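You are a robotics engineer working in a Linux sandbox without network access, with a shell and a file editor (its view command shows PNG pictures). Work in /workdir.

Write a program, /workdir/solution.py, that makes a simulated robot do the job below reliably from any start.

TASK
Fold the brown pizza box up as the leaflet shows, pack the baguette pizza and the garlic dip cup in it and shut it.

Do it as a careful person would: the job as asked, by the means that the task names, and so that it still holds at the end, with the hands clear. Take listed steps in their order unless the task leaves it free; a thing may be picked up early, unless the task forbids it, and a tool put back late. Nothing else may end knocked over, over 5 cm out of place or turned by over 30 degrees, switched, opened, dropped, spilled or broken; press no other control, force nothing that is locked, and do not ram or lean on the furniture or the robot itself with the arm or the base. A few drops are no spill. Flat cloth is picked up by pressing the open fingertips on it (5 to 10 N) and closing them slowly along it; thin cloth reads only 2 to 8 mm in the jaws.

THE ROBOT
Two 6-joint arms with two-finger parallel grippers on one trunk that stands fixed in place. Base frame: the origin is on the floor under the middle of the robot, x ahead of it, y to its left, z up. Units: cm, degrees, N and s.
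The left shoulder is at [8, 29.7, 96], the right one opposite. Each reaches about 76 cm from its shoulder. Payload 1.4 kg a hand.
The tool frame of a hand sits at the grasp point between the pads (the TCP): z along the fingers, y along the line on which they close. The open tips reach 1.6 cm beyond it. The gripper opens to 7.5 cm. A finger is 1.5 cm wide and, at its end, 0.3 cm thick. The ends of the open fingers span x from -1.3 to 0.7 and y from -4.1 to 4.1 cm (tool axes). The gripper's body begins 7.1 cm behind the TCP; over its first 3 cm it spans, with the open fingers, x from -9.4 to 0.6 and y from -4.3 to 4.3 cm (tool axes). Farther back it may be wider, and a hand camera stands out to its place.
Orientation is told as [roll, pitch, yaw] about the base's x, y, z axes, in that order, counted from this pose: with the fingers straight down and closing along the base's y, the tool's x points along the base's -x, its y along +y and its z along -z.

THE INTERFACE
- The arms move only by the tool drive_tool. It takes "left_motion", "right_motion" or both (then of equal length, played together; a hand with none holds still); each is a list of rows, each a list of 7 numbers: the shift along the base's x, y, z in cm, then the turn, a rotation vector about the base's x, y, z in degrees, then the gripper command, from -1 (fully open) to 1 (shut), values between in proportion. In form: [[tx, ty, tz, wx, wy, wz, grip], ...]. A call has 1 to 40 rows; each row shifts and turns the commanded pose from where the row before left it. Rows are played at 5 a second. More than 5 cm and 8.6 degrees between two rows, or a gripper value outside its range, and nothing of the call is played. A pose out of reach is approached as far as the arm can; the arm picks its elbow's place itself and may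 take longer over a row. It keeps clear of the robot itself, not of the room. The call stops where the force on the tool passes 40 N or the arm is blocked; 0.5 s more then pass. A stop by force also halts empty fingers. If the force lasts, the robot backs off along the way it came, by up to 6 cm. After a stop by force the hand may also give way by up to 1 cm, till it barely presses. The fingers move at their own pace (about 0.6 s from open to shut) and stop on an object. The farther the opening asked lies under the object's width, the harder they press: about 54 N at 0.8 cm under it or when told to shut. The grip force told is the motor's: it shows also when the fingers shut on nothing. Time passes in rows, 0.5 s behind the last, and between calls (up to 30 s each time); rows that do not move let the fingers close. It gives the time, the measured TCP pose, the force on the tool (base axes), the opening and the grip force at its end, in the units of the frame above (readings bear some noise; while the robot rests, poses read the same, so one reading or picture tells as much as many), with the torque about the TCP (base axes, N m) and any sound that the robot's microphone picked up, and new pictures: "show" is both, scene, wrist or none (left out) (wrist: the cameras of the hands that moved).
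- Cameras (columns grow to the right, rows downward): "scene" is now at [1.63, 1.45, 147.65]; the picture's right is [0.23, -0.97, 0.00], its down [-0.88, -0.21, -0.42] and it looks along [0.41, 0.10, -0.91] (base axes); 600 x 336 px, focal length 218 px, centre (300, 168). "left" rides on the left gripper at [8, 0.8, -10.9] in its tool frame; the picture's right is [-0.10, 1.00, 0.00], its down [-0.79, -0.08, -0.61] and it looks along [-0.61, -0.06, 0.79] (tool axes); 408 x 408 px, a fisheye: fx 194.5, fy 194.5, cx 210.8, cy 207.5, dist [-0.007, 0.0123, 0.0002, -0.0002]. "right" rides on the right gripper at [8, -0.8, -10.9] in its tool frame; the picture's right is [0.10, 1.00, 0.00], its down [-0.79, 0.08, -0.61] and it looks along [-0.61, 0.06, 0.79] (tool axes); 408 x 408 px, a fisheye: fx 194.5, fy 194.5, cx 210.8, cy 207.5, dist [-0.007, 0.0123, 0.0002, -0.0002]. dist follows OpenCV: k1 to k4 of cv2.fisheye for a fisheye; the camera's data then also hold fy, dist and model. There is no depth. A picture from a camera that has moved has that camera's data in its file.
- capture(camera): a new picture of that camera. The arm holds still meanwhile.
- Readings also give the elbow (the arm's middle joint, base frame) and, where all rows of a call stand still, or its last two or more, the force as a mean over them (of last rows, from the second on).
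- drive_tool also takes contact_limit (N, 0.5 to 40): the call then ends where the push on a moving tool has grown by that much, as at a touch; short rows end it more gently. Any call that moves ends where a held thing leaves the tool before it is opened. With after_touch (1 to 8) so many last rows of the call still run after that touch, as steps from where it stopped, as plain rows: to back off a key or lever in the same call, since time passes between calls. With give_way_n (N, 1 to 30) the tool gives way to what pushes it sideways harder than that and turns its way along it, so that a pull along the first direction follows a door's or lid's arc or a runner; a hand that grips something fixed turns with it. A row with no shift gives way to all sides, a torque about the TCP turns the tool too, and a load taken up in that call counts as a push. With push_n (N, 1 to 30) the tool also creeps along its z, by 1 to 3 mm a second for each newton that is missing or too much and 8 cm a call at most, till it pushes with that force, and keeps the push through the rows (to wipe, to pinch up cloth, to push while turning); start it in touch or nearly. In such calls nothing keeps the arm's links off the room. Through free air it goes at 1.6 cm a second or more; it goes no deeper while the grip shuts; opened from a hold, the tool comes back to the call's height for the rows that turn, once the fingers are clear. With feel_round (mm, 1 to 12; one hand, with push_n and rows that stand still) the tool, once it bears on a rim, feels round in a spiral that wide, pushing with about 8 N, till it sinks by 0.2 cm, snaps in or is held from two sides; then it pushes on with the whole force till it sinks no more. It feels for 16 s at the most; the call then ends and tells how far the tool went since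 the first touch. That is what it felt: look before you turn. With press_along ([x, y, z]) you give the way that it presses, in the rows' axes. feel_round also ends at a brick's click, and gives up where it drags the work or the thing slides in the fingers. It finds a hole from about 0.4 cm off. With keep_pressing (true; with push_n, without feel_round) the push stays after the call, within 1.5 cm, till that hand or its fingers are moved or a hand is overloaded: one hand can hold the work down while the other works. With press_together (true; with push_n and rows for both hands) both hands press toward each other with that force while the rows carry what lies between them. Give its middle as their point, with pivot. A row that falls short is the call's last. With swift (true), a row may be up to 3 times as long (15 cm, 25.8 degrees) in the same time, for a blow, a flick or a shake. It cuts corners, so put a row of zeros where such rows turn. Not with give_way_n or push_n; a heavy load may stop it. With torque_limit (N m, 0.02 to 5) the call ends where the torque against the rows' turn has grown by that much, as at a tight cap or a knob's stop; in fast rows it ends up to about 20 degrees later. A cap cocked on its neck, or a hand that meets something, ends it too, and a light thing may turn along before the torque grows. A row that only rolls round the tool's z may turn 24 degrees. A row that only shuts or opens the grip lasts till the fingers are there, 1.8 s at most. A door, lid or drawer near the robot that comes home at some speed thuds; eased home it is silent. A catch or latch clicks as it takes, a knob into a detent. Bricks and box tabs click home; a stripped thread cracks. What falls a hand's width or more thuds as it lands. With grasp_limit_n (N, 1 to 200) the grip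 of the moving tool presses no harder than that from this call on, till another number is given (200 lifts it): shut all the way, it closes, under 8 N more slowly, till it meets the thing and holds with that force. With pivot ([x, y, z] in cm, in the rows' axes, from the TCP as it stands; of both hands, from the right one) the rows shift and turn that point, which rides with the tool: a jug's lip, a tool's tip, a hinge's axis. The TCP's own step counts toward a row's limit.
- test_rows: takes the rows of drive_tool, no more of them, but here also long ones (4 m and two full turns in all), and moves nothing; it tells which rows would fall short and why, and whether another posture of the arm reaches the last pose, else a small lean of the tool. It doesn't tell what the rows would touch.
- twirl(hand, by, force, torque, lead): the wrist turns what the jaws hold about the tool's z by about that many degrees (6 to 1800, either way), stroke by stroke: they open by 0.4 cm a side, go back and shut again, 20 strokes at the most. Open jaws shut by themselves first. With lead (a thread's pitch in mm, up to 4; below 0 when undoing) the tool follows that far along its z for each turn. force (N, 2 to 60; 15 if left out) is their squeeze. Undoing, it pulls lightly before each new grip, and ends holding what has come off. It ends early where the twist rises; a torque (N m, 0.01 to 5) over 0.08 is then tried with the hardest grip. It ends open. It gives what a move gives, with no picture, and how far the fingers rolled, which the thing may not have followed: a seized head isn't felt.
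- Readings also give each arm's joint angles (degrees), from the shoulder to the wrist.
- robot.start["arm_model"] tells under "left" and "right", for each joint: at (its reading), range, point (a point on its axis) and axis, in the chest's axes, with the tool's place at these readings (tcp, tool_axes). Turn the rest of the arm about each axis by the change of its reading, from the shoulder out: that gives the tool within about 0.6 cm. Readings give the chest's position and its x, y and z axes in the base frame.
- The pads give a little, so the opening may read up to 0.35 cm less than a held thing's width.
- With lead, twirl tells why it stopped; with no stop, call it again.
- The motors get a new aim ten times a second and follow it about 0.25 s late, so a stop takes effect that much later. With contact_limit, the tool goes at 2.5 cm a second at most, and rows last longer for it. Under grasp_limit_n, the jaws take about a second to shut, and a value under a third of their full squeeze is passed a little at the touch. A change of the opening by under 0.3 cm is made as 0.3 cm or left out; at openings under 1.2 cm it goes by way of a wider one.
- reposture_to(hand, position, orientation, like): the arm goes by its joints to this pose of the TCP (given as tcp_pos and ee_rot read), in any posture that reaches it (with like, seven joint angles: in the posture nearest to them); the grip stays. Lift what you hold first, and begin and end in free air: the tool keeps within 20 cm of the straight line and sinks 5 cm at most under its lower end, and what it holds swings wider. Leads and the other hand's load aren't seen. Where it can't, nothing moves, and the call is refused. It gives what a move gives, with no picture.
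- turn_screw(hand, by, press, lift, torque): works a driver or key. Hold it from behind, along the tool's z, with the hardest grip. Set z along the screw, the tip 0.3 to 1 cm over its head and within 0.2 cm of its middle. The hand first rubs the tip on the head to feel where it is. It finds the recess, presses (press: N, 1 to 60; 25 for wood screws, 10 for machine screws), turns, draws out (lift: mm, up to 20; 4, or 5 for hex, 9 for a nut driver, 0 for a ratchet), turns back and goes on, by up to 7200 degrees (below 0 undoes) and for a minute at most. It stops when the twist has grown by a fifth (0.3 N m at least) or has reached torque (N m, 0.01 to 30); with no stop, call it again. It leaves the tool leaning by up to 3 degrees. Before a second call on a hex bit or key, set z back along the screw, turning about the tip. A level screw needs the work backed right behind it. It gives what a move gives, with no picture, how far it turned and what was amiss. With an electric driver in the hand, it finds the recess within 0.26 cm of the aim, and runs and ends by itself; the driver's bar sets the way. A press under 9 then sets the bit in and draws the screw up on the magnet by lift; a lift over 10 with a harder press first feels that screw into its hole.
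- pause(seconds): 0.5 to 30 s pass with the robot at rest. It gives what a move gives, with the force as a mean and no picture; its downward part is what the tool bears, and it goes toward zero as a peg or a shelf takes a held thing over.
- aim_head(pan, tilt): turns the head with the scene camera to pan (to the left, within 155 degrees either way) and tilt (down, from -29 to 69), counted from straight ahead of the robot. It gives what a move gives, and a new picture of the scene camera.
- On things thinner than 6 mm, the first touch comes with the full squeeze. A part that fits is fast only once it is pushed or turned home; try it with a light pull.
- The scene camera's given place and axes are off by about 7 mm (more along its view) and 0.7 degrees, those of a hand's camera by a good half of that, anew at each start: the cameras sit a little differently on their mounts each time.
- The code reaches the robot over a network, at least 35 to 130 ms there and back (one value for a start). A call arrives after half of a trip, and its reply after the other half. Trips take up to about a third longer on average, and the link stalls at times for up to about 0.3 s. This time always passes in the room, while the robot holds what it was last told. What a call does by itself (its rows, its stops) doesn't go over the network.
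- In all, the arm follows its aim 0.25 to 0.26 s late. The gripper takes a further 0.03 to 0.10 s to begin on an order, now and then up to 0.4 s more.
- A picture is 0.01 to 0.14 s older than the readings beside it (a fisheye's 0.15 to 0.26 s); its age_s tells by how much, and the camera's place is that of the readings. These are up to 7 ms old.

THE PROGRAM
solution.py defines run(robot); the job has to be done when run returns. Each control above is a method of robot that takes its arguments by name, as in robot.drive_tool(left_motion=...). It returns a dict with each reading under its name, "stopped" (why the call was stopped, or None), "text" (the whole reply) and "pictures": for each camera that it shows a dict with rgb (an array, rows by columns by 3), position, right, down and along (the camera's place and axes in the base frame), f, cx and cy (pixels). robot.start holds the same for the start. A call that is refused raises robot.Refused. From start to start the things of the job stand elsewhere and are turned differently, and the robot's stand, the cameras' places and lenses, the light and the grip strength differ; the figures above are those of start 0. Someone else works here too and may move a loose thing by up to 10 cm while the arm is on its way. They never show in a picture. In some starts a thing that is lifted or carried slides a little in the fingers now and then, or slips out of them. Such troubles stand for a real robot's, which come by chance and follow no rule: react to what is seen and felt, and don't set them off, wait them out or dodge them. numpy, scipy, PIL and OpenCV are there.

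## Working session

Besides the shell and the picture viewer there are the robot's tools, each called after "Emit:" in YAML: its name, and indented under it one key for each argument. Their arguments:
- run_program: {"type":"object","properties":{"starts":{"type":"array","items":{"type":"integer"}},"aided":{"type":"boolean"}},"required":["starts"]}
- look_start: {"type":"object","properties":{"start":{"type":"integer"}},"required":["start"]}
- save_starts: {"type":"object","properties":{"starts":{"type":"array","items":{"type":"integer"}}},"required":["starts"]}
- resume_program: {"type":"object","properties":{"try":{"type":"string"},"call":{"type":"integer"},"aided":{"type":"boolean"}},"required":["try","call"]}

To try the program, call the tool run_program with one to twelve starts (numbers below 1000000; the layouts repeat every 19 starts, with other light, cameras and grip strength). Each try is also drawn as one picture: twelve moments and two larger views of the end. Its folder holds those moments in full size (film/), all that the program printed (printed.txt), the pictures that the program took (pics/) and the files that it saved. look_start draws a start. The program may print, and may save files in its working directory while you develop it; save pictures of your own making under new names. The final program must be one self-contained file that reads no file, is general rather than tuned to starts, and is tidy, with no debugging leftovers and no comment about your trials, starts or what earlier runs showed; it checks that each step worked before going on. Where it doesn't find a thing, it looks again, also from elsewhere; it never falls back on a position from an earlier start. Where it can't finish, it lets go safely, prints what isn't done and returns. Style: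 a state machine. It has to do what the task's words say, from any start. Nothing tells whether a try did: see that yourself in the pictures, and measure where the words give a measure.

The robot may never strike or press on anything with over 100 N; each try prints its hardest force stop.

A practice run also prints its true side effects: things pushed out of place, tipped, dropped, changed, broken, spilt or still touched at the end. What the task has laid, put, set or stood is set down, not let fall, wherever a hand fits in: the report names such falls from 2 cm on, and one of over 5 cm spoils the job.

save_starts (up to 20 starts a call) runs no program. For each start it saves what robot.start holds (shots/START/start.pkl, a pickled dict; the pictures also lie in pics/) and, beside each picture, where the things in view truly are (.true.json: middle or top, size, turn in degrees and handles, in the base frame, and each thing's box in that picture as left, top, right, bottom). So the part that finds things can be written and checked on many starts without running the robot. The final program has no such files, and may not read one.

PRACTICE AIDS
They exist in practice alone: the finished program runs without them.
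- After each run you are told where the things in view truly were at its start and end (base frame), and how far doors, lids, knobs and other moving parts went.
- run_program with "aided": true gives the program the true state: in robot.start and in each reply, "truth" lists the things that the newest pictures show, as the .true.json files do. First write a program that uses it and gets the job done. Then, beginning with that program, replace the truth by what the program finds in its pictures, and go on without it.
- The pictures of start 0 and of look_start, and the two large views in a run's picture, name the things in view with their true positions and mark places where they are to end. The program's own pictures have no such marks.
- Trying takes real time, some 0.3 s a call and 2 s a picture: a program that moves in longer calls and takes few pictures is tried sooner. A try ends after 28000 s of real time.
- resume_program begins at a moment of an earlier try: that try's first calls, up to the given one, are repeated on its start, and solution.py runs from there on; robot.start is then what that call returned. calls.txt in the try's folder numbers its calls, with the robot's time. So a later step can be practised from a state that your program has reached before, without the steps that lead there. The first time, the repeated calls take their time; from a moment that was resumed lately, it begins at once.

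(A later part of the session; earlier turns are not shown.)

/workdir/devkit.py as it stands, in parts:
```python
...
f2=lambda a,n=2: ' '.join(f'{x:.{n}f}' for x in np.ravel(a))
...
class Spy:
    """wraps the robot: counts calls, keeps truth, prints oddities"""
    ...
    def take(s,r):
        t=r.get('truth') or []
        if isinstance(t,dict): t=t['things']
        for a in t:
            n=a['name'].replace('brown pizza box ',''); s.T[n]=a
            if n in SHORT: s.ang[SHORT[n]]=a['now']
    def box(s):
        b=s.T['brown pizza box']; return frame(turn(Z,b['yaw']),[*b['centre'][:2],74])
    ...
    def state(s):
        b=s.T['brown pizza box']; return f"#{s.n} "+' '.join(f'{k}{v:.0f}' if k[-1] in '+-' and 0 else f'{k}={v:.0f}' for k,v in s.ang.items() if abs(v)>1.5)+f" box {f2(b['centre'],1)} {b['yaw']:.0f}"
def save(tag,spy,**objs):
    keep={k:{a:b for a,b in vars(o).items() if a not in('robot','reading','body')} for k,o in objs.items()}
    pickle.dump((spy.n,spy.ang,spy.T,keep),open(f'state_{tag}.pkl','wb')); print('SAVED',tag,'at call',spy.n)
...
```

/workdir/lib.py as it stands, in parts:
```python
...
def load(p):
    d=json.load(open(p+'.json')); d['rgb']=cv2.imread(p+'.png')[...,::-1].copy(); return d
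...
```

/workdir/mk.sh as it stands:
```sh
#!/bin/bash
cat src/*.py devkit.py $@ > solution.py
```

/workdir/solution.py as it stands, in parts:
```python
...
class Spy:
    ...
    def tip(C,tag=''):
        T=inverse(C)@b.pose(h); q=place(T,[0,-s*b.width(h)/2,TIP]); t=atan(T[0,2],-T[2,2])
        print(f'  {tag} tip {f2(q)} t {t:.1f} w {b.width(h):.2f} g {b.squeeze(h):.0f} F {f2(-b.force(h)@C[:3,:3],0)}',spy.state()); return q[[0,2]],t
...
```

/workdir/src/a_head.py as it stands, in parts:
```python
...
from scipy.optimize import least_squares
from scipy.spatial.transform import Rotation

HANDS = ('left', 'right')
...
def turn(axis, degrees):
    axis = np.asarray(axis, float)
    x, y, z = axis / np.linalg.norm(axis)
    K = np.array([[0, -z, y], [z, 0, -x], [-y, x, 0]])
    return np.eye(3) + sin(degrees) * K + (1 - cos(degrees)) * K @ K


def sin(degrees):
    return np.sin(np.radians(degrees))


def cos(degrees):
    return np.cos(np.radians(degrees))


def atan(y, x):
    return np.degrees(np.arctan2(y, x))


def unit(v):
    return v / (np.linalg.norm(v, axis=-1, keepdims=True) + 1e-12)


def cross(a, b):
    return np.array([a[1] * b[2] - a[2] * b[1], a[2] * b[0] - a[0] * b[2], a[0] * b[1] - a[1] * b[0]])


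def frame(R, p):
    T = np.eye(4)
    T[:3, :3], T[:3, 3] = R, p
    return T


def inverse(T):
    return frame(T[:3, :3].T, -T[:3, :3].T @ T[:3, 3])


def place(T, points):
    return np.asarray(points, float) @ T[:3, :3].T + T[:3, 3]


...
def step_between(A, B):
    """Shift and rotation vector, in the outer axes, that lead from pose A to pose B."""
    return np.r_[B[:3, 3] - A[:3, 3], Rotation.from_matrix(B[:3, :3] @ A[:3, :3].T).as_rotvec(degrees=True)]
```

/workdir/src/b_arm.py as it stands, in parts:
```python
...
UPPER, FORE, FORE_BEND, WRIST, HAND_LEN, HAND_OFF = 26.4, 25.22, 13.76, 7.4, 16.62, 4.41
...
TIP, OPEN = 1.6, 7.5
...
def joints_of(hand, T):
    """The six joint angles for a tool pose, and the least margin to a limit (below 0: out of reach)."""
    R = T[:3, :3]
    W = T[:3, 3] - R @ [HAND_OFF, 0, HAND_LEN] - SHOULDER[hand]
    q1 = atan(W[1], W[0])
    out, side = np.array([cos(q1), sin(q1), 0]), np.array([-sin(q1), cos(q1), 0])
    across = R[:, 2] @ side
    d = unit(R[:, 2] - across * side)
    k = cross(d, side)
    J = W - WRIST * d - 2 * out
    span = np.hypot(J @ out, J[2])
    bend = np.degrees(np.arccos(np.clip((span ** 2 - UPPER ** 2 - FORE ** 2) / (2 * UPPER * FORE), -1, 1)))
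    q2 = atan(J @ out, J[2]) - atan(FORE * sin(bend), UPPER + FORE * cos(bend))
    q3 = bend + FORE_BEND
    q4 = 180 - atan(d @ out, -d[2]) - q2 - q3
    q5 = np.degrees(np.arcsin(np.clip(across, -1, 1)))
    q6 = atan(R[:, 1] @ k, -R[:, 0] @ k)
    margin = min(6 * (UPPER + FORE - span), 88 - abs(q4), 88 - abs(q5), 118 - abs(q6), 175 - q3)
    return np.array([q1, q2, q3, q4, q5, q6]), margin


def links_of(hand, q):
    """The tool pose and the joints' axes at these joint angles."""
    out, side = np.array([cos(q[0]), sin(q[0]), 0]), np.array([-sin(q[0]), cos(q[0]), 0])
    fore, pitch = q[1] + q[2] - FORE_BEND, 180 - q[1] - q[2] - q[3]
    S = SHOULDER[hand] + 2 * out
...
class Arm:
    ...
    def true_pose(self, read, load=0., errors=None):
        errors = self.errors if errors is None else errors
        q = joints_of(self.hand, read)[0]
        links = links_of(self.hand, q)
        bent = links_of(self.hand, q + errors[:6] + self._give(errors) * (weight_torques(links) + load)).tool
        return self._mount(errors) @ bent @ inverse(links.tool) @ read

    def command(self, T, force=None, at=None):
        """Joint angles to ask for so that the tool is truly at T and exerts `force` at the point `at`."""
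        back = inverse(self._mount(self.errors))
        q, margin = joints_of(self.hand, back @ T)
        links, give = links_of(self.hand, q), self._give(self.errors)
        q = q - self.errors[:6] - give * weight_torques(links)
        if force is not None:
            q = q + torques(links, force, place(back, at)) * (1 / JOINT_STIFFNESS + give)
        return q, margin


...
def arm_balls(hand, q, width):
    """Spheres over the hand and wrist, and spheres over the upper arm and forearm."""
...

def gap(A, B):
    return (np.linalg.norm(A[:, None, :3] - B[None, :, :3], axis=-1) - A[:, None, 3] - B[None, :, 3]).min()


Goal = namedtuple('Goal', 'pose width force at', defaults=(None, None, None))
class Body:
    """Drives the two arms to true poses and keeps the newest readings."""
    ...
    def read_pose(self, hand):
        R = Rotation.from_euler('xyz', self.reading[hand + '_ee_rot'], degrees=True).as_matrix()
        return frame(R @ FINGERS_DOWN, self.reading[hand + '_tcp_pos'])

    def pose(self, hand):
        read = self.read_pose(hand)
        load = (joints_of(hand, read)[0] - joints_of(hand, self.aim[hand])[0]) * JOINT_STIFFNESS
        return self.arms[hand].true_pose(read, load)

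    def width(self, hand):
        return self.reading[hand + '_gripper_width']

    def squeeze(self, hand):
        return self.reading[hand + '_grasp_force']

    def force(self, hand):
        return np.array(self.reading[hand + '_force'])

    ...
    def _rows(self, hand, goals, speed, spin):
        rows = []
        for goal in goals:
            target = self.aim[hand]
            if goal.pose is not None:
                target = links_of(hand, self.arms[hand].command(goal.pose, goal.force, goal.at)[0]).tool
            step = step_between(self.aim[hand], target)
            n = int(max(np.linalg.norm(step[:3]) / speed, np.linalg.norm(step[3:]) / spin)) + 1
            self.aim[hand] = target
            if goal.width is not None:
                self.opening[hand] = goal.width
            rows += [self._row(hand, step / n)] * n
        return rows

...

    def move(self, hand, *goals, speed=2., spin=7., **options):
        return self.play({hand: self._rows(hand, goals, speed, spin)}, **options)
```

```bash
cd /workdir && python3 - <<'E'
s=open('src/b_arm.py').read()
s=s.replace('''    margin = min(6 * (UPPER + FORE - span), 88 - abs(q4), 88 - abs(q5), 118 - abs(q6), 175 - q3)
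    return np.array([q1, q2, q3, q4, q5, q6]), margin
''','''    return np.array([q1, q2, q3, q4, q5, q6])


def leeway(q):
    """The least margin to a joint's limit or to the stretched elbow."""
    return min(q[2] - FORE_BEND - 8, 175 - q[2], 88 - abs(q[3]), 88 - abs(q[4]), 118 - abs(q[5]))
''')
s=s.replace('"""The six joint angles for a tool pose, and the least margin to a limit (below 0: out of reach)."""','"""The six joint angles for a tool pose; out of reach, the arm is stretched."""')
s=s.replace("joints_of(self.hand, read)[0]","joints_of(self.hand, read)").replace("joints_of(hand, read)[0] - joints_of(hand, self.aim[hand])[0]","joints_of(hand, read) - joints_of(hand, self.aim[hand])")
s=s.replace("q, margin = joints_of(self.hand, back @ T)","q = joints_of(self.hand, back @ T)").replace("        return q, margin\n","        return q\n")
s=s.replace("goal.force, goal.at)[0]).tool","goal.force, goal.at)).tool")
s=s.replace('''def gap(A, B):
''','''def trunk_gap(balls):
    """Clearance from the robot's own platform and mast."""
    platform = np.hypot(np.maximum(balls[:, 0] - 16.5, 0), np.maximum(balls[:, 2] - 89, 0))
    mast = np.hypot(balls[:, 0], balls[:, 1]) - 13
    return (np.minimum(platform, mast) - balls[:, 3]).min()


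def gap(A, B):
''').replace("    return (np.linalg.norm(A[:, None, :3] - B[None, :, :3], axis=-1) - A[:, None, 3] - B[None, :, 3]).min()","    return (cdist(A[:, :3], B[:, :3]) - A[:, None, 3] - B[None, :, 3]).min(initial=99.)")
s=s.replace('''    def width(self, hand):''','''    def joints(self, hand):
        return joints_of(hand, self.pose(hand))

    def balls(self, hand):
        return np.vstack(arm_balls(hand, self.joints(hand), self.width(hand)))

    def width(self, hand):''')
s=s.replace('''    def move(self, hand''','''    def strayed(self, hand):
        """In free air: tells whether the tool rests off its aim, and then counts on from where it is."""
        off = step_between(self.aim[hand], self.read_pose(hand))
        if np.linalg.norm(off[:3]) < .7 and np.linalg.norm(off[3:]) < 2.2:
            return False
        self.aim[hand] = self.read_pose(hand)
        return True

    def move(self, hand''')
open('src/b_arm.py','w').write(s)
s=open('src/a_head.py').read()
s=s.replace("from scipy.spatial.transform","from scipy.spatial.distance import cdist\nfrom scipy.spatial.transform")
open('src/a_head.py','w').write(s)
s=open('devkit.py').read()
s=s[:s.index('def save(')]+'''def save(tag,spy,job):
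    keep=dict(aim=job.body.aim,opening=job.body.opening,errors={h:a.errors for h,a in job.body.arms.items()},scene={k:(tuple(v) if hasattr(v,'_fields') else v) for k,v in vars(job.scene).items()})
    pickle.dump((spy.n,spy.ang,spy.T,keep),open(f'state_{tag}.pkl','wb')); print('SAVED',tag,'at call',spy.n)
def restore(run,tag,spy,job):
    spy.n,spy.ang,spy.T,keep=pickle.load(open(f'/workdir/runs/{run}/state_{tag}.pkl','rb')); spy.take(spy.start)
    job.body.aim,job.body.opening=keep['aim'],keep['opening']; vars(job.scene).update(keep['scene'])
    for h,e in keep['errors'].items(): job.body.arms[h].errors=e
'''
open('devkit.py','w').write(s)
E
cat > src/c_box.py <<'E'

# ---------------------------------------------------------------- the box and the bench

CARD = .3
Panel = namedtuple('Panel', 'parent crease axis outline')


def _mirrored(points):
    return [(-u, v) for u, v in points[::-1]]


def _whole(half):
    return half + _mirrored(half)


def _cut_pattern():
    """Each panel with its parent, a point on its crease, the axis of its fold and its outline in the flat blank."""
    panels = {
        'base': Panel(None, None, None, _whole([(9.05, -9.55), (9.05, 9.55)])),
        'front': Panel('base', (0, -9.55), (-1, 0), _whole([(9.05, -13.87), (9.05, -9.55)])),
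        'top': Panel('front', (0, -13.87), (-1, 0), _whole([(8.7, -14.55), (8.7, -13.87)])),
        'inner': Panel('top', (0, -14.55), (-1, 0), _whole(
            [(3.3, -18.53), (3.6, -18.83), (6.4, -18.83), (6.7, -18.53), (8.4, -18.53), (8.7, -14.55)])),
        'back': Panel('base', (0, 9.55), (1, 0), _whole([(9.05, 9.55), (9.05, 13.87)])),
        'lid': Panel('back', (0, 13.87), (1, 0), _whole([(8.58, 13.87), (8.58, 32.)])),
        'flap': Panel('lid', (0, 32.), (1, 0), _whole([(7.95, 32.), (6.85, 35.35)]))}
    for s, tag in ((1, '+'), (-1, '-')):
        put = list if s > 0 else _mirrored
        panels['side' + tag] = Panel('base', (9.05 * s, 0), (0, -s), put(
            [(9.05, -9.22), (13.35, -9.22), (13.35, 9.22), (9.05, 9.22)]))
        panels['fear' + tag] = Panel('side' + tag, (0, -9.22), (-1, 0), put(
            [(9.33, -14.67), (12.1, -14.67), (13.08, -12.7), (13.08, -9.22), (9.33, -9.22)]))
        panels['bear' + tag] = Panel('side' + tag, (0, 9.22), (1, 0), put(
            [(9.33, 9.22), (13.08, 9.22), (13.08, 12.2), (12.1, 14.09), (9.33, 14.09)]))
        panels['wing' + tag] = Panel('lid', (8.58 * s, 0), (0, -s), put(
            [(8.58, 14.4), (9.8, 15.05), (10.8, 16.2), (11.93, 18.25), (11.93, 29.85), (8.58, 31.2)]))
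    return panels


PANELS = _cut_pattern()


def panel_frames(angles):
    """For each panel the move from the flat blank to its folded place, in the box's frame."""
    frames = {'base': np.eye(4)}
    for name, panel in PANELS.items():
        if panel.parent:
            R, at = turn([*panel.axis, 0], angles[name]), np.array([*panel.crease, CARD / 2])
            frames[name] = frames[panel.parent] @ frame(R, at - R @ at)
    return frames


def _scatter(outline, pitch=1.2):
    """Points over a panel's mid-plane and along its rim."""
    rim = np.array(outline, np.float32)
    points = [a + (b - a) * t for a, b in zip(rim, np.roll(rim, -1, 0))
              for t in np.arange(0, 1, pitch / max(np.linalg.norm(b - a), pitch))]
    (u0, v0), (u1, v1) = rim.min(0), rim.max(0)
    points += [(u, v) for u in np.arange(u0, u1, pitch) for v in np.arange(v0, v1, pitch)
               if cv2.pointPolygonTest(rim, (float(u), float(v)), True) > .4]
    return np.c_[points, np.full(len(points), CARD / 2)]


SCATTER = {name: _scatter(panel.outline) for name, panel in PANELS.items()}


class Scene:
    """What is known of the bench and the things on it."""

    def __init__(self):
        self.table = 74.
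        self.box = None
        self.angles = {name: 0. for name in PANELS if name != 'base'}
        self.clutter = np.zeros((0, 4))

    def box_balls(self, without=()):
        """Spheres over the parts of the box that stand off the table."""
        frames = panel_frames(self.angles)
        points = np.vstack([place(frames[name], SCATTER[name]) for name in PANELS if name not in without])
        points = points[points[:, 2] > .7]
        return np.c_[place(self.box, points), np.full(len(points), CARD / 2)]

    def obstacles(self, without=()):
        return np.vstack([self.box_balls(without), self.clutter])

E
cat > src/f_moves.py <<'E'

# ---------------------------------------------------------------- moving about

class Setback(Exception):
    """A step did not go as planned; the state machine looks again and retries."""


def other(hand):
    return HANDS[hand == 'left']


def grip_axes(closing, lean=0., roll=0., flip=1):
    """Tool axes with the fingers down and closing along the level direction `closing`.

    The hand then rolls about that direction and leans towards it; `flip` picks the camera's side.
    """
    along = unit(np.asarray(closing, float))
    aside = cross(Z, along)
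    return turn(aside, lean) @ turn(along, roll) @ np.array([flip * aside, flip * along, -Z]).T


class Mover:
    """Judges poses and takes a hand through free air."""
    PARKED = {'left': np.array([50., -10, 100, 70, 0, 0]), 'right': np.array([-50., -10, 100, 70, 0, 0])}

    def __init__(self, body, scene):
        self.body, self.scene = body, scene

    def clearance(self, hand, q, width, obstacles):
        """Free space round the arm; the fingers may come down to the table."""
        hand_part, arm_part = arm_balls(hand, q, width)
        balls = np.vstack([hand_part, arm_part])
        bulky = balls[balls[:, 3] > 1]
        return min(gap(balls, obstacles), trunk_gap(hand_part) + 1, (bulky[:, 2] - bulky[:, 3]).min() - self.scene.table)

    def ease(self, hand, goals, obstacles, enough=-np.inf):
        """How well the arm can do these goals: above 0 it can, and 1 is with room to spare."""
        arm, worst, width = self.body.arms[hand], 1., OPEN
        for goal in goals:
            width = width if goal.width is None else goal.width
            free, loaded = arm.command(goal.pose), arm.command(goal.pose, goal.force, goal.at)
            worst = min(worst, (leeway(free) - 1) / 20, (leeway(loaded) - 1) / 20, (23 - abs(loaded - free).max()) / 6)
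            if worst > enough:
                worst = min(worst, (self.clearance(hand, joints_of(hand, goal.pose), width, obstacles) - .3) / 2)
            if worst <= enough:
                break
        return worst

    def choose(self, options, obstacles):
        """The best of the options (hand, goals, cost, tag), with its ease; None where none can be done."""
        best, best_score = None, -np.inf
        for option in sorted(options, key=lambda o: o[2]):
            hand, goals, cost, _ = option
            if 1 - cost <= best_score:
                break
            ease = self.ease(hand, goals, obstacles, max(best_score + cost, 0))
            if ease > 0 and ease - cost > best_score:
                best, best_score = option, ease - cost
        return best

    def _route(self, hand, start, end, width, obstacles):
        """Joint angles from start to end, over the lowest arch that is clear."""
        ends = min(self.clearance(hand, q, width, obstacles) for q in (start, end))
        for rise in (0, 3, 6, 10, 15, 20):
            corners = [start]
            for q in (start, end) if rise else ():
                lifted = frame(np.eye(3), rise * Z) @ links_of(hand, q).tool
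                high = joints_of(hand, lifted)
                high[2], high[3] = max(high[2], FORE_BEND + 12), np.clip(high[3], -85, 85)
                corners.append(high)
            corners.append(end)
            route = [a + (b - a) * t for a, b in zip(corners, corners[1:])
                     for t in np.linspace(0, 1, int((abs(b - a) / [3, 3, 4, 6, 6, 8]).max()) + 2)[1:]]
            lowest = min(links_of(hand, q).tool[2, 3] for q in (start, end))
            if all(self.clearance(hand, q, width, obstacles) >= min(ends - .3, 2)
                   and links_of(hand, q).tool[2, 3] >= min(lowest - .3, self.scene.table + 6) for q in route):
                return route
        return None

    def travel(self, hand, pose, width=None, look=False, may_shoo=True):
        """Takes the hand through free air to a pose, moving the other arm aside if it is in the way."""
        body, end = self.body, joints_of(hand, pose)
        for _ in range(4):
            obstacles = np.vstack([self.scene.obstacles(), body.balls(other(hand))])
            span = max(body.width(hand), width or 0)
            route = None
            if gap(np.vstack(arm_balls(hand, end, span)), body.balls(other(hand))) > 1:
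                route = self._route(hand, body.joints(hand), end, span, obstacles)
            if route is None and may_shoo:
                self.park(other(hand))
                may_shoo = False
                continue
            if route is None:
                raise Setback('no free way for the %s hand' % hand)
            goals = [Goal(links_of(hand, q).tool, width) for q in route]
            if body.move(hand, *goals, speed=4.5, spin=8.4, wait=2, look=look) and not body.strayed(hand):
                return
        raise Setback('the %s hand does not get to its place' % hand)

    def park(self, hand):
        self.travel(hand, links_of(hand, self.PARKED[hand]).tool, may_shoo=False)

E
cat > src/g_fold.py <<'E'

# ---------------------------------------------------------------- creasing a flap that lies on the table

Flap = namedtuple('Flap', 'middle outward length spread panels')
FLAPS = {'inner': Flap((0, -14.05), (0, -1), 4.48, 1.5, ('top', 'inner')),
         'flap': Flap((0, 32.), (0, 1), 3.35, 3, ('flap',))}
for _s, _tag in ((1, '+'), (-1, '-')):
    FLAPS['side' + _tag] = Flap((9.05 * _s, 0), (_s, 0), 4.3, 3.5, ('side' + _tag,))
    FLAPS['wing' + _tag] = Flap((8.58 * _s, 23.5), (_s, 0), 3.35, 3, ('wing' + _tag,))


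class Stroke:
    """One bend of a flap by one hand.

    The inner fingertip pins the card to the table behind the crease. The outer finger takes the
    flap's edge, and the hand leans inwards about the inner tip while the jaws close. A flat flap
    is lifted by friction alone, so it takes a few strokes, each from the bend that the last one left.
    """

    def __init__(self, box, flap, bend, goal, along, roll, flip):
        self.length, self.bend, self.roll, self.flip = flap.length, bend, roll, flip
        self.out = box[:3, :3] @ [*flap.outward, 0]
        self.crease = place(box, [*flap.middle, CARD]) + along * cross(Z, self.out)
        self.flat = bend < 4.5
        self.inset = .7 if self.flat else min(6.9 - self.length * cos(bend), .8 * self.length + bend / 40)
        self.lean = -3. if self.flat else 0.
        self.end, self.most_lean, self.squeeze = (
            (27., 30., 16.) if self.flat else (60., 27., 12.) if bend < 18 else (min(goal, 108.), 24., 11.) if bend < 44
            else (goal, 23., 12.))
        self.tip = self.crease - self.inset * self.out

    def goal(self, lean, width, lift=0., down=0., inward=0., share=0., opening=None):
        """The hand with its inner tip `lift` over its place; the press acts at `share` of the way to the outer tip."""
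        R = grip_axes(self.out, -lean, self.roll, self.flip)
        across, at = self.flip * R[:, 1], self.tip + lift * Z
        return Goal(frame(R, at + across * width / 2 - TIP * R[:, 2]), width if opening is None else opening,
                    -down * Z - inward * self.out, at + share * width * across)

    def width_at(self, bend, lean):
        if bend - lean < 90:
            return self.length * cos(bend - lean) + self.inset * cos(lean) + CARD / 2 * sin(bend - lean)
        return (self.inset * sin(bend) + CARD) / sin(bend - lean)

    def lean_at(self, bend):
        """The lean at which the flap's edge stays on the same spot of the outer pad."""
        leans = np.linspace(-5, 60, 131)
        overlap = self.length * sin(bend - leans) - self.inset * sin(leans)
        first = self.length * sin(self.bend - self.lean) - self.inset * sin(self.lean)
        return np.interp(-first, -overlap, leans)

    def hover(self):
        return self.goal(self.lean, self.start_width(), lift=self.length * sin(self.bend) + 1.5)

    def start_width(self):
        return min(OPEN, self.width_at(self.bend, self.lean) + 1.1)

    def landing(self):
        width = self.start_width()
        return [self.goal(self.lean, width, lift=1), self.goal(self.lean, width),
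                self.goal(self.lean, width, down=18, share=.5 if self.flat else .1)]

    def taking(self):
        width = self.width_at(self.bend, self.lean)
        return self.goal(self.lean, width, down=22, inward=2, share=.3 if self.flat else 0, opening=width - .7 if self.bend < 35 else width)

    def bending(self):
        goals = []
        for bend in np.linspace(self.bend, self.end, 8)[1:]:
            lean = self.lean_at(bend) if self.bend < 44 else self.most_lean * min(1, (bend - self.bend) / 40)
            if lean > self.most_lean + 1 and self.bend < 18:
                break
            lean = min(lean, self.most_lean)
            width, over = self.width_at(bend, lean), np.clip((bend - 115) / 30, 0, 1)
            goals.append(self.goal(lean, width, down=26 - 4 * over, inward=(5.5 if self.flat else 4) * (1 - over),
                                   share=-.15 + .55 * over, opening=max(width - (.9 if self.flat else .5), 0)))
        self.last = lean, width
        return goals

    def leaving(self):
        lean, width = self.last
        wide = min(OPEN, width + 3.5)
        return [self.goal(lean, wide, down=6), self.goal(lean / 2, OPEN, lift=self.length + 1.5)]

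E
cat > x2.py <<'E'
class Job:
    def __init__(s,robot):
        s.spy=Spy(robot); s.body=Body(s.spy); s.scene=Scene(); s.mover=Mover(s.body,s.scene)
        E=pickle.load(open('/workdir/errors.pkl','rb'))
        for h in HANDS: s.body.arms[h].errors=E['025_start9',h]
        s.see()
    def see(s): s.scene.box=s.spy.box(); s.scene.angles.update(s.spy.ang)
    def tr(s,h,tag,st=None):
        b=s.body; o=f'  {tag}'
        if st:
            T=b.pose(h); q=place(T,[0,-st.flip*b.width(h)/2,TIP])-st.crease; o+=f' tip {f2([q@st.out,q[2]])} t {atan(T[:3,2]@st.out,-T[2,2]):.0f} F {f2([-b.force(h)@st.out,-b.force(h)[2]],0)}'
        else: o+=f' tip {f2(place(inverse(s.scene.box)@b.pose(h),[0,0,TIP]),1)} F {f2(-b.force(h)@s.scene.box[:3,:3],0)}'
        print(o,f'w {b.width(h):.2f} g {b.squeeze(h):.0f}',s.spy.state())
    def crease(s,name,want,goal):
        flap=FLAPS[name]; b=s.body; last=None
        for n in range(7):
            s.see(); bend=sum(s.scene.angles[p] for p in flap.panels)
            if bend>=want: return
            opts=[]
            for h in HANDS:
                for flip in (1,-1):
                    for roll in (0,-15,15,-28,28):
                        for al in (0,-flap.spread,flap.spread):
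                            st=Stroke(s.scene.box,flap,bend,goal,al,roll,flip)
                            opts.append((h,[st.hover(),st.landing()[-1],*st.bending()[::-3]],abs(roll)/70+abs(al)/25+.15*((h,flip)!=last),(st,al)))
            o=s.mover.choose(opts,s.scene.obstacles(flap.panels+('fear+','fear-','bear+','bear-')))
            if o is None: print('NO OPTION',name); return
            h,(st,al)=o[0],o[3]; last=h,st.flip
            print('STROKE',name,round(bend),h,st.flip,st.roll,al,f'a {st.inset:.1f} ease {s.mover.ease(h,o[1],np.zeros((0,4))):.2f}')
            s.mover.travel(h,st.hover().pose,st.start_width())
            b.move(h,*st.landing()[:1],speed=2.5); ok=b.move(h,*st.landing()[1:],st.taking(),speed=.6,wait=3,grasp_limit_n=st.squeeze); s.tr(h,'take',st)
            if ok:
                b.move(h,*st.bending(),speed=1.3,spin=3.5,wait=3,look=True); s.tr(h,'bend',st)
            else: st.last=st.lean,st.start_width()
            b.move(h,*st.leaving(),speed=2,wait=1,look=True)
def run(robot):
    j=Job(robot)
    j.crease('side-',78,152); save('a',j.spy,j)
    j.crease('side+',78,152); save('b',j.spy,j); print(j.spy.state())
E
./mk.sh x2.py; python3 -c "
exec(open('solution.py').read())
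for h in HANDS: print(links_of(h,Mover.PARKED[h]).tool.round(1))"
```

```text
[[ -0.6  -0.8   0.2  22.7]
 [ -0.7   0.6   0.3  49.9]
 [ -0.3  -0.   -0.9 103.9]
 [  0.    0.    0.    1. ]]
[[ -0.6   0.8   0.2  22.7]
 [  0.7   0.6  -0.3 -49.9]
 [ -0.3   0.   -0.9 103.9]
 [  0.    0.    0.    1. ]]
```

Emit:
run_program:
  starts: [9]
  aided: true

```text
start 9: the program ran to its end; ended at 198 s after 70 calls; force stops 0; side effects: none; picture: runs/027_start9/film.png
truly, at the start (base frame, cm): brown pizza box middle [43.5, 11.6, 74.1], turned -3.0 degrees; baguette pizza middle [38.4, -13.2, 75.3], turned -17.0 degrees; brown pizza box inside top [43.5, 11.7, 74.3], turned -3.0 degrees; garlic dip cup middle [60.5, -10.7, 75.4], turned 27.0 degrees; brown pizza box left front ear middle [31.8, 0.2, 74.1], turned to -0.0 degrees (shut 90.0, open 0.0); brown pizza box inner wall middle [42.8, -5.1, 74.1], turned to 0.0 degrees (shut 90.0, open 0.0); brown pizza box wall top middle [42.9, -2.6, 74.1], turned to 0.0 degrees (shut 90.0, open 0.0); brown pizza box left side middle [32.3, 12.1, 74.1], turned to 0.0 degrees (shut 90.0, open 0.0); brown pizza box front wall middle [43.0, -0.1, 74.1], turned to -0.0 degrees (shut 90.0, open 0.0); brown pizza box left back ear middle [32.9, 23.7, 74.1], turned to 0.0 degrees (shut 90.0, open 0.0); brown pizza box back wall middle [44.1, 23.3, 74.1], turned to -0.0 degrees (shut 90.0, open 0.0); brown pizza box left lid wing middle [34.4, 35.2, 74.1], turned to 0.0 degrees (shut 90.0, open 0.0); brown pizza box right front ear middle [54.2, -0.9, 74.1], turned to -0.0 degrees (shut 90.0, open 0.0); brown pizza box lid middle [44.6, 34.5, 74.1], turned to 0.0 degrees (shut 90.0, open 0.0); brown pizza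 box right side middle [54.7, 11.0, 74.1], turned to 0.0 degrees (shut 90.0, open 0.0); brown pizza box right back ear middle [55.3, 22.7, 74.1], turned to 0.0 degrees (shut 90.0, open 0.0)
truly, at the end (base frame, cm): brown pizza box middle [36.8, 13.0, 74.2], turned -5.0 degrees; baguette pizza middle [38.4, -13.2, 75.3], turned -17.0 degrees; brown pizza box inside top [36.8, 13.2, 74.3], turned -5.0 degrees; garlic dip cup middle [60.5, -10.7, 75.4], turned 27.0 degrees; brown pizza box right side middle [46.4, 12.2, 76.2], turned to 74.4 degrees (shut 90.0, open 0.0); brown pizza box right front ear middle [45.4, 0.3, 76.2], turned to -0.5 degrees (shut 90.0, open 0.0); brown pizza box right back ear middle [47.4, 23.8, 76.2], turned to -0.5 degrees (shut 90.0, open 0.0); brown pizza box front wall middle [35.8, 1.3, 74.2], turned to 0.1 degrees (shut 90.0, open 0.0); brown pizza box back wall middle [37.8, 24.7, 74.2], turned to 0.0 degrees (shut 90.0, open 0.0); brown pizza box wall top middle [35.6, -1.1, 74.2], turned to -0.0 degrees (shut 90.0, open 0.0); brown pizza box left side middle [27.2, 13.8, 76.2], turned to 75.0 degrees (shut 90.0, open 0.0); brown pizza box inner wall middle [35.4, -3.6, 74.2], turned to -0.0 degrees (shut 90.0, open 0.0); brown pizza box left front ear middle [26.2, 2.0, 76.2], turned to -0.6 degrees (shut 90.0, open 0.0); brown pizza box left back ear middle [28.2, 25.5, 76.2], turned to -0.6 degrees (shut 90.0, open 0.0); brown pizza box right lid wing middle [49.0, 35.3, 74.2], turned to 0.0 degrees (shut 90.0, open 0.0); brown pizza box lid middle [38.7, 35.9, 74.2], turned to -0.0 degrees (shut 90.0, open 0.0)
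truly, parts that move: brown pizza box left front ear turns from 90 (shut) to 0 (open) degrees: -0 at the start, -5.1 to -0 on the way, -0.6 at the end; brown pizza box inner wall turns from 90 (shut) to 0 (open) degrees: 0 at the start, 0 to 0 on the way, -0 at the end; brown pizza box wall top turns from 90 (shut) to 0 (open) degrees: 0 at the start, 0 to 0 on the way, -0 at the end; brown pizza box left side turns from 90 (shut) to 0 (open) degrees: 0 at the start, 0 to 137 on the way, 75 at the end; brown pizza box front wall turns from 90 (shut) to 0 (open) degrees: -0 at the start, -0 to 0.2 on the way, 0.1 at the end; brown pizza box left back ear turns from 90 (shut) to 0 (open) degrees: 0 at the start, -5.1 to 0 on the way, -0.6 at the end; brown pizza box back wall turns from 90 (shut) to 0 (open) degrees: -0 at the start, -0 to -0 on the way, 0 at the end; brown pizza box left lid wing turns from 90 (shut) to 0 (open) degrees: 0 at the start, 0 to 0 on the way, 0 at the end
  take tip -3.27 0.15 t -0 F -2 -20 w 6.71 g 7 #18 side-=32 box 43.2 11.6 74.1 -3
  bend tip -2.78 0.07 t 24 F -6 -24 w 3.17 g 0 #19 side-=106 box 43.2 11.6 74.1 -3
STROKE side- 52 left -1 15 0 a 4.3 ease 1.00
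  take tip -4.46 0.15 t -0 F -3 -20 w 7.17 g 0 #23 side-=52 box 43.2 11.6 74.1 -3
  bend tip -3.66 0.14 t 23 F 1 -20 w 2.64 g 5 #24 side-=134 box 43.2 11.6 74.1 -3
STROKE side- 66 left -1 15 0 a 5.1 ease 1.00
  take tip -5.12 0.07 t -1 F -1 -19 w 6.86 g 0 #28 side-=66 box 43.2 11.6 74.1 -3
  bend tip -4.34 0.15 t 24 F -1 -19 w 3.08 g 5 #29 fear-=-4 side-=136 bear-=-4 box 43.2 11.6 74.1 -3
STROKE side- 72 left -1 15 0 a 5.2 ease 1.00
  take tip -5.25 0.07 t -1 F -3 -20 w 6.91 g 0 #33 side-=72 box 43.2 11.6 74.1 -3
  bend tip -4.47 0.14 t 24 F 0 -19 w 3.19 g 4 #34 fear-=-5 side-=137 bear-=-5 box 43.1 11.6 74.1 -3
SAVED a at call 35
STROKE side+ 0 left 1 0 3.5 a 0.7 ease 0.87
  take tip 0.92 -0.08 t 0 F 1 -20 w 4.18 g 0 #38 side-=75 box 43.1 11.6 74.2 -3
  bend tip 0.46 -0.08 t 21 F -6 -23 w 4.07 g 0 #39 side-=75 box 43.1 11.6 74.1 -3
STROKE side+ 0 left 1 0 0 a 0.7 ease 0.86
  take tip -0.39 -0.05 t -1 F -2 -20 w 5.72 g 14 #43 side-=75 box 41.8 11.9 74.1 -3
  bend tip -0.97 -0.18 t 20 F -6 -23 w 5.50 g 14 #44 side-=75 side+=30 box 41.8 11.9 74.1 -3
STROKE side+ 10 left 1 0 0 a 2.7 ease 1.00
  take tip -2.38 -0.15 t 1 F -3 -21 w 7.06 g 9 #48 side-=75 side+=10 box 41.5 12.0 74.1 -3
  bend tip -1.94 -0.03 t 27 F -4 -20 w 5.94 g 8 #49 side-=75 side+=52 box 41.5 12.0 74.1 -3
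STROKE side+ 23 left 1 0 0 a 2.9 ease 1.00
  take tip -2.74 -0.13 t 1 F -1 -20 w 7.04 g 7 #53 side-=75 side+=24 box 41.2 12.1 74.1 -3
  bend tip -2.00 0.03 t 27 F -7 -20 w 5.28 g 7 #54 side-=75 side+=70 box 41.1 12.1 74.1 -3
STROKE side+ 34 left 1 0 0 a 3.3 ease 1.00
  take tip -2.94 -0.12 t 0 F -1 -20 w 6.29 g 2 #58 side-=75 side+=46 box 40.1 12.4 74.1 -4
  bend tip -2.68 0.01 t 24 F -4 -23 w 3.19 g 0 #59 side-=75 side+=111 box 40.1 12.4 74.1 -4
STROKE side+ 56 left 1 0 0 a 4.5 ease 1.00
  take tip -4.45 -0.12 t 0 F -2 -19 w 7.15 g 0 #63 side-=75 side+=56 box 38.9 12.6 74.1 -4
  bend tip -3.65 0.07 t 24 F -3 -15 w 2.66 g 4 #64 side-=75 fear+=-2 side+=136 bear+=-2 box 38.7 12.6 74.1 -4
STROKE side+ 70 left 1 0 0 a 5.2 ease 1.00
  take tip -4.90 -0.14 t 1 F 0 -19 w 6.84 g 0 #68 side-=75 side+=70 box 37.6 12.8 74.1 -4
  bend tip -4.27 0.05 t 24 F -3 -14 w 3.19 g 4 #69 side-=75 fear+=-5 side+=137 bear+=-5 box 37.6 12.8 74.1 -4
SAVED b at call 70
#70 side-=75 side+=74 box 36.8 13.0 74.2 -5
```

```bash
cd /workdir && ls && wc -l src/* devkit.py x2.py
```

```text
cal.pkl
cal1.py
cal2.py
cal3.py
cal4.py
crop.py
dev.py
devkit.py
errors.pkl
kin.py
lib.py
mk.sh
model.py
old
pics
plan_dev.py
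runs
sheet.py
shots
solution.py
src
start0
t.py
view
vis_dev.py
x1.py
x2.py
   68 src/a_head.py
  219 src/b_arm.py
   85 src/c_box.py
  102 src/f_moves.py
   83 src/g_fold.py
   34 devkit.py
   39 x2.py
  630 total
```

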